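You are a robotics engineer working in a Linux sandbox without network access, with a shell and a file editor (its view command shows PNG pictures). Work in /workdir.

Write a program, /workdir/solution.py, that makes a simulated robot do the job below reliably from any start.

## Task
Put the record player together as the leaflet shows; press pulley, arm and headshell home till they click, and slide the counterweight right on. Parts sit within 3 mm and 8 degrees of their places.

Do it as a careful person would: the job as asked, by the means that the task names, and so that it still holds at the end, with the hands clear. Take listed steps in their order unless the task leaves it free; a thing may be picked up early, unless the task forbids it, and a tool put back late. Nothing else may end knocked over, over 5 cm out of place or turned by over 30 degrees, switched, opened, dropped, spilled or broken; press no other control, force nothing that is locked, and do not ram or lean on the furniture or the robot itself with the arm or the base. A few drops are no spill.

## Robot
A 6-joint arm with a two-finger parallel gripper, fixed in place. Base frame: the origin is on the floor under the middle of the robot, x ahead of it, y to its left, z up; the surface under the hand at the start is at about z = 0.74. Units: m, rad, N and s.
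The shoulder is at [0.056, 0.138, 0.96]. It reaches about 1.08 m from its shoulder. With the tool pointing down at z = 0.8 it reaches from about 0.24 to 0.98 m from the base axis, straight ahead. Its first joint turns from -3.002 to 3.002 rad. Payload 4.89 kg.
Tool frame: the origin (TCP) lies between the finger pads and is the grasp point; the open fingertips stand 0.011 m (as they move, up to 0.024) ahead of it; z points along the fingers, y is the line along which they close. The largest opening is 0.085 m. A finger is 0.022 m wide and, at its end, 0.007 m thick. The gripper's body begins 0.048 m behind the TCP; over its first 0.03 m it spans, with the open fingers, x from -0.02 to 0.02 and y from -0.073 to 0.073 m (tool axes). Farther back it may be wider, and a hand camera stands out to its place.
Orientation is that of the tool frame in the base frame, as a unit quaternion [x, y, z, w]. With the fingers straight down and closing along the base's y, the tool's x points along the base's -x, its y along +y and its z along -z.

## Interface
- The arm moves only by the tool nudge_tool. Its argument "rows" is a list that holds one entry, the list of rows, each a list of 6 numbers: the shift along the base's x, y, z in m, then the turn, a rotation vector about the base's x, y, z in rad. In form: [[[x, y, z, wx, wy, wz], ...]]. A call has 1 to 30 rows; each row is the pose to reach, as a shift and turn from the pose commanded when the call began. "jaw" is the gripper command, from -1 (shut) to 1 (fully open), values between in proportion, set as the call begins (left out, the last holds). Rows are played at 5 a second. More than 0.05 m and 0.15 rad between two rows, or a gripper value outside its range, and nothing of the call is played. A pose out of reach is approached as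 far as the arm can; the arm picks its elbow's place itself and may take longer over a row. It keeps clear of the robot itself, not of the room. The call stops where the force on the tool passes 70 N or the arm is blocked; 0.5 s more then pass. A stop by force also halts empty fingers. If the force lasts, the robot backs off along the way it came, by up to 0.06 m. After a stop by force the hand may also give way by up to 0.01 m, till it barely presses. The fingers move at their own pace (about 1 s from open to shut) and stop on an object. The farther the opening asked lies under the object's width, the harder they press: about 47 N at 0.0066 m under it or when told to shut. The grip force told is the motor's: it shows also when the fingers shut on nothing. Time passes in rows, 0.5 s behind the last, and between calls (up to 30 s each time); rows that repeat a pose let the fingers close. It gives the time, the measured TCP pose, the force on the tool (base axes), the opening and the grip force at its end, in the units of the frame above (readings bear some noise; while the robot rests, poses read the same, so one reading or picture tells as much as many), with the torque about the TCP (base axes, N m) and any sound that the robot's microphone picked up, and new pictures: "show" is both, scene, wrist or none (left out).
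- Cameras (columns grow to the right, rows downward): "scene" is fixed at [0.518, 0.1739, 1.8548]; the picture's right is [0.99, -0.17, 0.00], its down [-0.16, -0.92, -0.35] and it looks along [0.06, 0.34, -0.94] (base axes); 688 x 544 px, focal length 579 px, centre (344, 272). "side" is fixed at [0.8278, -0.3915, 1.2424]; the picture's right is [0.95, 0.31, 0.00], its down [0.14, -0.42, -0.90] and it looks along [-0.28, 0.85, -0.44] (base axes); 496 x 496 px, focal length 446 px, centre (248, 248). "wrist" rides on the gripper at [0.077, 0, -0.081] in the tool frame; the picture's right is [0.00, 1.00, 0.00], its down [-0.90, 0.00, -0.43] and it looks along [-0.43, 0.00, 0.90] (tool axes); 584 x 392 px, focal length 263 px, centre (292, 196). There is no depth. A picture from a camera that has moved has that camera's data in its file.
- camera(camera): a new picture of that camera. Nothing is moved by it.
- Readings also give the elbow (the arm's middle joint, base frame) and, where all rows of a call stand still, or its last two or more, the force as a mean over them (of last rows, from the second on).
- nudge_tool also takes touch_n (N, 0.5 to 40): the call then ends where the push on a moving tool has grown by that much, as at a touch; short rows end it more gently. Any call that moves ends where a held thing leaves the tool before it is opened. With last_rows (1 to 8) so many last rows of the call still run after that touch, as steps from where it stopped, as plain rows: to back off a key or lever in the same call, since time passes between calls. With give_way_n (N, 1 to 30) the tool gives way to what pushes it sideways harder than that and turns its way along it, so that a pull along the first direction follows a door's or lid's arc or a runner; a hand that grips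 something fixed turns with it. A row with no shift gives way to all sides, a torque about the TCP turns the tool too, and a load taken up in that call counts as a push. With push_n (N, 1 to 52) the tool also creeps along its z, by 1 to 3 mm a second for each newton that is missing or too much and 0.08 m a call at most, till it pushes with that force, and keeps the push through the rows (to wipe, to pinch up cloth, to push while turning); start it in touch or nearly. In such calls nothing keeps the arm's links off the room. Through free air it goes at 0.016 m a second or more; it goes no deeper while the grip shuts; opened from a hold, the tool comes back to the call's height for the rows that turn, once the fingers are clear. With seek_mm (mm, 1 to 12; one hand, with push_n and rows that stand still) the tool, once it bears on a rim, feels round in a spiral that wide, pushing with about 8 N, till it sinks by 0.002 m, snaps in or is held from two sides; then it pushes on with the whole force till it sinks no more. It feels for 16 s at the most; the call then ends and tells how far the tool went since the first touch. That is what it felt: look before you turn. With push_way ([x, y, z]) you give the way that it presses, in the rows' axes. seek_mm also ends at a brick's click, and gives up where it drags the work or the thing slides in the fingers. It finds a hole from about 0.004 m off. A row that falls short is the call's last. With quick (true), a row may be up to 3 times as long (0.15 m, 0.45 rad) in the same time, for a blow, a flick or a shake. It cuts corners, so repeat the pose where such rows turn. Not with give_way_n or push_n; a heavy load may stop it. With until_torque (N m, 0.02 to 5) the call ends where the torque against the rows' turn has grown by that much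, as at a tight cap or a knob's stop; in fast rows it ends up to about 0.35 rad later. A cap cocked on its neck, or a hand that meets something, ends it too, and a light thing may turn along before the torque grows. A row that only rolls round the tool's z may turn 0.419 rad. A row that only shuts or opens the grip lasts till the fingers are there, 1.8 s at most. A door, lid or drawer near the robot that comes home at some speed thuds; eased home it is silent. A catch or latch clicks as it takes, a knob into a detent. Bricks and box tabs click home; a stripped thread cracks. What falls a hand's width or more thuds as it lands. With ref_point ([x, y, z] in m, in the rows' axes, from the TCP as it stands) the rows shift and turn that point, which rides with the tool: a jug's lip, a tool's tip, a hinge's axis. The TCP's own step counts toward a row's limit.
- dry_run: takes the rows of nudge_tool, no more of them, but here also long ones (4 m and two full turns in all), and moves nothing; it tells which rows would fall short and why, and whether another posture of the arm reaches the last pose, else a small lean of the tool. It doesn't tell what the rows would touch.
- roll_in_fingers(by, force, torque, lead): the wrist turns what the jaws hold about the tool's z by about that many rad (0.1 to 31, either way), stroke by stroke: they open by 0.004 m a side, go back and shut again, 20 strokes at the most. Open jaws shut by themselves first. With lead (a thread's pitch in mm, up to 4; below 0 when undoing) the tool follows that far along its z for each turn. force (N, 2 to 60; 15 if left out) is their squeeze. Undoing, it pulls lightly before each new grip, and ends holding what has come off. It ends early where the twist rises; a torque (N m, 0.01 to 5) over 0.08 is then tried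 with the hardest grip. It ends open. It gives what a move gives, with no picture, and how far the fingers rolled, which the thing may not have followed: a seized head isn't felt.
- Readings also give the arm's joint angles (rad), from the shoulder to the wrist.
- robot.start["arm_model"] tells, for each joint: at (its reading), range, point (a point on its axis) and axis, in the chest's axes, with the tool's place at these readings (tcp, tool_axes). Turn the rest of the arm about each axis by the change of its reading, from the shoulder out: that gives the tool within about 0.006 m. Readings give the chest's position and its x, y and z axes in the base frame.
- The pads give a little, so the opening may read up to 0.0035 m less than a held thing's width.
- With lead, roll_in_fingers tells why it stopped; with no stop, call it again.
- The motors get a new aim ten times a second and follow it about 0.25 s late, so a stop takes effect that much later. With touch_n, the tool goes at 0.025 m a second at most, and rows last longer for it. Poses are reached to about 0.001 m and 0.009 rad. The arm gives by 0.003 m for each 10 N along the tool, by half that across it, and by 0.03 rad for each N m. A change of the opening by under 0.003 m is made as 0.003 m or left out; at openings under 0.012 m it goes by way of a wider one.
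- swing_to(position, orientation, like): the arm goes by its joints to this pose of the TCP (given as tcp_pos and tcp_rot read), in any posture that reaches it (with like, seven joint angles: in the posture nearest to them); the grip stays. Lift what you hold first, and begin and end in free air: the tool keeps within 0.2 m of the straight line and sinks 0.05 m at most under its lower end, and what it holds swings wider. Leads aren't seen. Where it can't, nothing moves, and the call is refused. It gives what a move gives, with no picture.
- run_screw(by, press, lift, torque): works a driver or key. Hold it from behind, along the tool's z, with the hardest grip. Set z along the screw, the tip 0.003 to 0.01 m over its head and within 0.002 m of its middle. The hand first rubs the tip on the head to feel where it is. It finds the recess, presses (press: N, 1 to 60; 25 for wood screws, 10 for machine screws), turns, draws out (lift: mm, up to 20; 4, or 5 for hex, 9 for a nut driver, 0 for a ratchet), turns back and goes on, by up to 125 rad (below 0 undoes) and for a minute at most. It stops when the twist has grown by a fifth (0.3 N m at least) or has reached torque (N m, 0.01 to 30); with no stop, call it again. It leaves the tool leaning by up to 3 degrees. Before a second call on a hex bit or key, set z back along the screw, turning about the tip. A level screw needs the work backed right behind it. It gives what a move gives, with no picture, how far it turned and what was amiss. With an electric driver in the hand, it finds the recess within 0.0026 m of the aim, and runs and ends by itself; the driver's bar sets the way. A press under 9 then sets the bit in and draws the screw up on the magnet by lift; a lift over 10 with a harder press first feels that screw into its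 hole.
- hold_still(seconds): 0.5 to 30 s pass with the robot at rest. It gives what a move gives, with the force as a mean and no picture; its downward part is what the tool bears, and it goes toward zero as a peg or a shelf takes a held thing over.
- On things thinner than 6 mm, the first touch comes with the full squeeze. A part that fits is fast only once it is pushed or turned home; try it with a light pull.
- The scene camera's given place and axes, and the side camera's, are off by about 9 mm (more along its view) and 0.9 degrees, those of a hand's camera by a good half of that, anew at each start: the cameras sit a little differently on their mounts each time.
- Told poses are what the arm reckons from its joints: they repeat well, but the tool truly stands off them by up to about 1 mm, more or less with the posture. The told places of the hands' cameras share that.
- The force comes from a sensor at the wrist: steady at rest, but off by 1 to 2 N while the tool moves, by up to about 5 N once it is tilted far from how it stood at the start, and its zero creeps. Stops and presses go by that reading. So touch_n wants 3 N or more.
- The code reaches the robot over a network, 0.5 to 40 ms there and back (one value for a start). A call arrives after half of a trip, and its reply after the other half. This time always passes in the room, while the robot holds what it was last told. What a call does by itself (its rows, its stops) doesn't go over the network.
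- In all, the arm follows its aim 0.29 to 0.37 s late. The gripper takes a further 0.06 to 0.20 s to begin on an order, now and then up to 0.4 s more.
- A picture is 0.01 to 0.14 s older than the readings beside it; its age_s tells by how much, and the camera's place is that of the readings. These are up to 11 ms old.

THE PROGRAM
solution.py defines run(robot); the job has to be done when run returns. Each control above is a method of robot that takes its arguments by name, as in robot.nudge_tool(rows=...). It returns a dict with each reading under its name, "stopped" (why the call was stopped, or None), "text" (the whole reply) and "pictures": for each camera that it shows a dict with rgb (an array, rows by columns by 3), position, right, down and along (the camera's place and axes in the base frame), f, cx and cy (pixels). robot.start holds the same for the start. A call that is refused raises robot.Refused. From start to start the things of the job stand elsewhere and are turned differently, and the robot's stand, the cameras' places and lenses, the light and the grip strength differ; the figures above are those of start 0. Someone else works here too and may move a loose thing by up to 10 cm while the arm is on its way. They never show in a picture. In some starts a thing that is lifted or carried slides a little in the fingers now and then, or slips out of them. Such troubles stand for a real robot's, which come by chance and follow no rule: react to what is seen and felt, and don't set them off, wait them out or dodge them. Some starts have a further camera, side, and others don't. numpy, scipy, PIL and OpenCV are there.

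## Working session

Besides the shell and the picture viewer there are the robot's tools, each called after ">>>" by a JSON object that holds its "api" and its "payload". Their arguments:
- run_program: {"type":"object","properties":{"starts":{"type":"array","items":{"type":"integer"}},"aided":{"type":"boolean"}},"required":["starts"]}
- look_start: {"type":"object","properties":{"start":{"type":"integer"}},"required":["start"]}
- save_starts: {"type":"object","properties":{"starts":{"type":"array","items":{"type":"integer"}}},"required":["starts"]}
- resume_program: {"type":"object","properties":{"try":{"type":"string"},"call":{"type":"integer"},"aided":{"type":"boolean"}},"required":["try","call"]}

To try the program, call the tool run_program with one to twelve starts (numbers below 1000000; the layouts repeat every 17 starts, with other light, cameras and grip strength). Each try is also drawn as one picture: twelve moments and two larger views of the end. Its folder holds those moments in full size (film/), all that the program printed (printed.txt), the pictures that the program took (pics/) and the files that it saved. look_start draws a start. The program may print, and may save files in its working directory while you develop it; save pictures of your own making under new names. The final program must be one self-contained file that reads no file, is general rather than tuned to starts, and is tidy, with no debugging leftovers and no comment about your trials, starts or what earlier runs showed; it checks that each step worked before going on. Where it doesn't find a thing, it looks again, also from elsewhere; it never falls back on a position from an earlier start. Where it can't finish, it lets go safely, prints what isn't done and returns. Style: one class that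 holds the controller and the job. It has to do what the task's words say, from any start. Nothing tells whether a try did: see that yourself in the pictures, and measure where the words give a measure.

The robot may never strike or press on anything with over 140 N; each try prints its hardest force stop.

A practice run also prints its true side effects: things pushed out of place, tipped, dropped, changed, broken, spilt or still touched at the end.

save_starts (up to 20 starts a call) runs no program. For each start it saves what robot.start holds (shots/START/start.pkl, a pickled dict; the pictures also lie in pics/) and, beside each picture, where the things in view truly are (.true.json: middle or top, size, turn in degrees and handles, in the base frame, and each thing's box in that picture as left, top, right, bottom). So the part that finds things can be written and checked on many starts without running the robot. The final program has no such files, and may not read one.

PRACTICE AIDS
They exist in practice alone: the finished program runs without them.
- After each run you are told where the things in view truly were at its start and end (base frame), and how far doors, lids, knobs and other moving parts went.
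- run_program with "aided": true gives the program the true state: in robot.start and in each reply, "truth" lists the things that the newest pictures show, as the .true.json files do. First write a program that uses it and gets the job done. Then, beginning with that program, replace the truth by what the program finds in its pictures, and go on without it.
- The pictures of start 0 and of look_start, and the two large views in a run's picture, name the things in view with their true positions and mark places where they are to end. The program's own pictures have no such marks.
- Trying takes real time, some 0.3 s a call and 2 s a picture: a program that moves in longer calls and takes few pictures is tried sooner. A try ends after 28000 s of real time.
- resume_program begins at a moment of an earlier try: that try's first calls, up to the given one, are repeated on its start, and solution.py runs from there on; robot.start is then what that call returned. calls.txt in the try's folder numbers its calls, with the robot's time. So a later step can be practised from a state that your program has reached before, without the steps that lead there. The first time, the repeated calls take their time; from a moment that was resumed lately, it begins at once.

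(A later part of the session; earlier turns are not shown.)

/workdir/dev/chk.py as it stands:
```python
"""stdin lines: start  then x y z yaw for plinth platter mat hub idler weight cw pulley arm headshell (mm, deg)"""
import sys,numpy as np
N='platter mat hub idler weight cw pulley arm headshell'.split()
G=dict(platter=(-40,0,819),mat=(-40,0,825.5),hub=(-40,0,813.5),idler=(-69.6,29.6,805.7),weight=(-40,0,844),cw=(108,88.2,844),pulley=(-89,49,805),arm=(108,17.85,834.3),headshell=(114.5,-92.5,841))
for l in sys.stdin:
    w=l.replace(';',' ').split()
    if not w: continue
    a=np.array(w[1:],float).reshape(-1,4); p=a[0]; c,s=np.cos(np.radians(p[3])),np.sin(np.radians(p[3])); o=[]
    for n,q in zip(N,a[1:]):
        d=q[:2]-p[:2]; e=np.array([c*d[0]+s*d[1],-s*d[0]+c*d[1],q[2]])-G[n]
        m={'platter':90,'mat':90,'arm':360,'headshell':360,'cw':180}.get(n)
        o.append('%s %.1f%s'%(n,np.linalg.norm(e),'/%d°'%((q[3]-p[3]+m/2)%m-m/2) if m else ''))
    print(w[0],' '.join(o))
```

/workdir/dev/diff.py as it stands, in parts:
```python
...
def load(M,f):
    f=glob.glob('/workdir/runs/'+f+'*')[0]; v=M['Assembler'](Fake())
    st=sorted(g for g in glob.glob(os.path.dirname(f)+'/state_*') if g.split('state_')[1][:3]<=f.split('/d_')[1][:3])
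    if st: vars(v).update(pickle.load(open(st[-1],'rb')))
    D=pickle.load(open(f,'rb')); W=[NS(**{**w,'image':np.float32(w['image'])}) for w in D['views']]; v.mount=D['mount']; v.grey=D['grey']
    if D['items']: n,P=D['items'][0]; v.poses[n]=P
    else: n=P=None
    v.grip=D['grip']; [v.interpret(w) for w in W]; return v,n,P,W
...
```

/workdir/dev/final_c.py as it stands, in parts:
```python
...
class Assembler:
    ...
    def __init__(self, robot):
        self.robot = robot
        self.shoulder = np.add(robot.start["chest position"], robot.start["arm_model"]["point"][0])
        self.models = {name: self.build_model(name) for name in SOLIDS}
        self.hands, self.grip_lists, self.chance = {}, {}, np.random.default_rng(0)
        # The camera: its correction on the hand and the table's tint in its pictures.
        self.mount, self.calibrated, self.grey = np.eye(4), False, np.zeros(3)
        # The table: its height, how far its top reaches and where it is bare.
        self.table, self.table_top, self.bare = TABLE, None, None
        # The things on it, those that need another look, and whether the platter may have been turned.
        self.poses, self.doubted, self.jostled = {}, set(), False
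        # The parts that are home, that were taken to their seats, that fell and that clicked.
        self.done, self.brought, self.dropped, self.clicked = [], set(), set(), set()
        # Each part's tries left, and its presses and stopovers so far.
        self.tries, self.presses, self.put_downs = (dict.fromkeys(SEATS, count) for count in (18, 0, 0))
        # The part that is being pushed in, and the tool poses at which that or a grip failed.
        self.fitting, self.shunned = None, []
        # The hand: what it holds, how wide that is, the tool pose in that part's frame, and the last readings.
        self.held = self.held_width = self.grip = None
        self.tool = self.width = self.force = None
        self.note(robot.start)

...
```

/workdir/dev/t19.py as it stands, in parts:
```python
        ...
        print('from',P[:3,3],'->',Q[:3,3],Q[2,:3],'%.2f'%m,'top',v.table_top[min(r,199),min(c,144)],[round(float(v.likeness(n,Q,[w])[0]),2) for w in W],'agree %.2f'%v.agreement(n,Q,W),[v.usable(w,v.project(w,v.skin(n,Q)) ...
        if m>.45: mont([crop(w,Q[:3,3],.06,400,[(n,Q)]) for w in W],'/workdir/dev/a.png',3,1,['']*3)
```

```bash
cd /workdir; python3 dev/chk.py <<'E'
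334 626 -136 793 7; 586 -141 819 -173; 586 -141 825 -173; 586 -141 813 -143; 553 -116 806 -89; 586 -140 844 -94; 722 -35 844 7; 531 -99 805 44; 731 -105 834 7; 751 -213 841 7
335 585 -49 793 -2; 545 -48 819 178; 544 -47 825 178; 545 -47 813 -69; 516 -17 806 -92; 544 -47 844 175; 696 35 844 -3; 498 4 805 78; 693 -35 834 -3; 695 -145 841 -3
336 458 -30 793 -3; 418 -27 819 177; 418 -27 825 177; 418 -27 813 -57; 390 4 806 -100; 418 -27 844 -63; 570 52 844 -3; nan nan nan nan; 567 -18 834 -3; 568 -128 841 -3
337 426 -142 793 92; 428 -181 819 -178; 428 -181 825 -178; 428 -181 813 50; 399 -212 806 -161; 428 -181 844 167; 335 -36 844 91; nan nan nan nan; 405 -35 834 91; 516 -26 841 91
338 619 -174 793 28; 583 -193 819 -152; 584 -193 825 -152; 584 -193 813 179; 544 -180 806 -51; 583 -193 844 -114; 674 -46 844 28; 518 -172 805 -35; 707 -108 834 28; 765 -202 841 28
339 608 351 793 -46; 580 380 819 -46; 580 380 825 -46; 580 380 813 21; 581 421 806 43; 580 380 844 -29; 746 334 844 -46; 581 449 805 137; 695 286 834 -46; 620 205 841 -46
E
for r in 029_start317 032_start334 032_start337 032_start338; do echo $r; grep -B7 hold_still runs/$r/calls.txt | awk '{printf "%s:%s:%s ",$1,$2,substr($4,1,3)} /hold/{print ""}'; done
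cat > dev/pul.py <<'E'
"""pul.py RUN x y yaw ...: the last clear wrist views of the motor shaft before the platter covers it"""
import glob,cv2,json,sys,numpy as np
rows=[]
for run,x,y,a in zip(*[iter(sys.argv[1:])]*4):
    c,s=np.cos(np.radians(float(a))),np.sin(np.radians(float(a))); P=np.array([float(x)+c*-.089-s*.049,float(y)+s*-.089+c*.049,.805]); ims=[]
    fs=sorted(glob.glob('/workdir/runs/%s/pics/*_wrist.png'%run))
    for f in fs[19:int(len(fs)*.62)]:
        q=json.load(open(f[:-4]+'.json')); d=P-q['position']; z=d@q['along']; u=np.array([d@q['right'],d@q['down']])/z*q['f']+[q['cx'],q['cy']]
        if not(0<z<.26 and 30<u[0]<550 and 30<u[1]<300): continue
        k=150/2/(.035*q['f']/z); im=((cv2.imread(f)/255.)**.6*255).astype(np.uint8)
        im=cv2.warpAffine(im,np.array([[k,0,75-k*u[0]],[0,k,75-k*u[1]]]),(150,150),flags=cv2.INTER_CUBIC); cv2.putText(im,run[-3:]+' '+f[-13:-10],(2,12),0,.4,(0,255,255)); ims.append(im)
    ims=[ims[i] for i in np.linspace(3,len(ims)-1,10).astype(int)]; rows.append(np.hstack(ims))
cv2.imwrite('/workdir/dev/a.png',np.vstack(rows))
E
python3 dev/pul.py 032_start336 .458 -.030 -3 032_start337 .426 -.142 92
```

```text
334 platter 0.3/0° mat 0.6/0° hub 0.6 idler 1.0 weight 0.9 cw 0.5/0° pulley 1.0 arm 0.3/0° headshell 0.9/0°
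335 platter 0.4/0° mat 1.3/0° hub 0.8 idler 0.6 weight 1.2 cw 0.4/-1° pulley 1.0 arm 0.6/-1° headshell 1.3/-1°
336 platter 0.9/0° mat 1.0/0° hub 1.0 idler 0.9 weight 0.9 cw 0.6/0° pulley nan arm 0.4/0° headshell 0.6/0°
337 platter 1.1/0° mat 1.3/0° hub 1.3 idler 0.7 weight 1.1 cw 1.5/-1° pulley nan arm 0.7/-1° headshell 2.3/-1°
338 platter 0.7/0° mat 0.6/0° hub 0.6 idler 0.7 weight 0.7 cw 1.2/0° pulley 0.8 arm 1.2/0° headshell 1.5/0°
339 platter 0.3/0° mat 0.6/0° hub 0.6 idler 0.7 weight 0.3 cw 0.7/0° pulley 0.4 arm 1.0/0° headshell 1.2/0°
029_start317
264:559.8:nud 265:559.8:cam 266:562.2:nud 267:565.3:nud 268:567.0:nud 269:568.4:nud 270:571.2:nud 271:572.7:hol 
--:: 286:614.5:nud 287:617.6:nud 288:619.5:nud 289:620.6:nud 290:622.1:nud 291:623.5:nud 292:627.6:nud 293:629.1:hol 
032_start334
112:260.9:cam 113:263.8:nud 114:265.0:nud 115:266.0:nud 116:268.0:nud 117:269.4:nud 118:273.8:nud 119:275.3:hol 
--:: 267:551.5:nud 268:554.5:nud 269:555.8:nud 270:556.8:nud 271:558.4:nud 272:559.6:nud 273:561.0:nud 274:562.5:hol 
--:: 308:634.0:nud 309:637.0:nud 310:639.0:nud 311:640.0:nud 312:641.5:nud 313:642.7:nud 314:645.7:nud 315:647.2:hol 
--:: 416:842.8:nud 417:842.8:cam 418:845.0:nud 419:848.0:nud 420:849.6:nud 421:850.8:nud 422:854.8:nud 423:856.3:hol 
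032_start337
133:299.0:nud 134:299.1:cam 135:301.3:nud 136:304.4:nud 137:306.8:nud 138:308.1:nud 139:311.1:nud 140:312.6:hol 
--:: 333:694.8:nud 334:694.8:cam 335:696.9:nud 336:696.9:cam 337:698.8:nud 338:704.5:nud 339:707.0:nud 340:708.5:hol 
--:: 515:1072.9:nud 516:1072.9:cam 517:1075.2:nud 518:1078.3:nud 519:1080.0:nud 520:1081.3:nud 521:1084.0:nud 522:1085.5:hol 
032_start338
268:545.3:nud 269:546.4:nud 270:548.0:nud 271:549.2:nud 272:555.0:nud 273:560.0:nud 274:561.2:nud 275:562.8:hol 
```

View /workdir/dev/a.png

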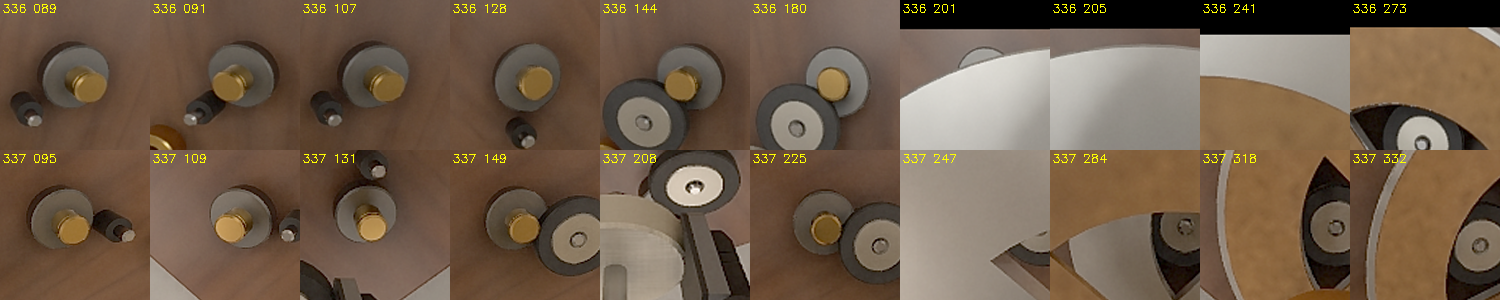

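```bash
cd /workdir; md5sum solution.py dev/final_c.py runs/032_start339/solution.py; grep -nE "open\(|pickle|import os|import sys|truth|RESUME|DROPS|TODO|trial|start [0-9]" solution.py; grep -nE "^(import|from|class|def run)" solution.py; awk 'length>120' solution.py | wc -l; cat runs/0{29,30,31,32}_start*/printed.txt | sort | uniq -c | sort -rn; grep -l "slipped" runs/0{29,30,31,32}_start*/printed.txt | wc -l
```

```text
d38dcbdadf1207fa11402ddc53e237a0  solution.py
d38dcbdadf1207fa11402ddc53e237a0  dev/final_c.py
d38dcbdadf1207fa11402ddc53e237a0  runs/032_start339/solution.py
8:import itertools
9:import re
10:from types import SimpleNamespace
12:import cv2
13:import numpy as np
14:from numpy.linalg import inv, norm
15:from scipy.spatial.transform import Rotation
22:class Setback(Exception):
26:class Impasse(Setback):
281:class Assembler:
2007:def run(robot):
0
     22 The record player is assembled.
      6 Setback: the arm slipped out of the fingers.
      5 Setback: the headshell slipped out of the fingers.
      2 Setback: the pulley slipped out of the fingers.
      2 Setback: the counterweight is not to be seen.
      1 Setback: there is no way to grip the counterweight.
      1 Setback: the weight is not where it was.
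      1 Setback: the pulley has slid too far in the fingers.
      1 Setback: the platter slipped out of the fingers.
      1 Setback: the idler slipped out of the fingers.
      1 Setback: the hub slipped out of the fingers.
      1 Setback: the fingers met something on their way to the arm.
      1 Setback: the fingers did not close on the headshell as they should.
      1 Setback: the counterweight slipped out of the fingers.
      1 Setback: the counterweight is not where it was.
      1 Setback: the arm is not where it was.
      1 Not in place: counterweight, headshell.
10
```

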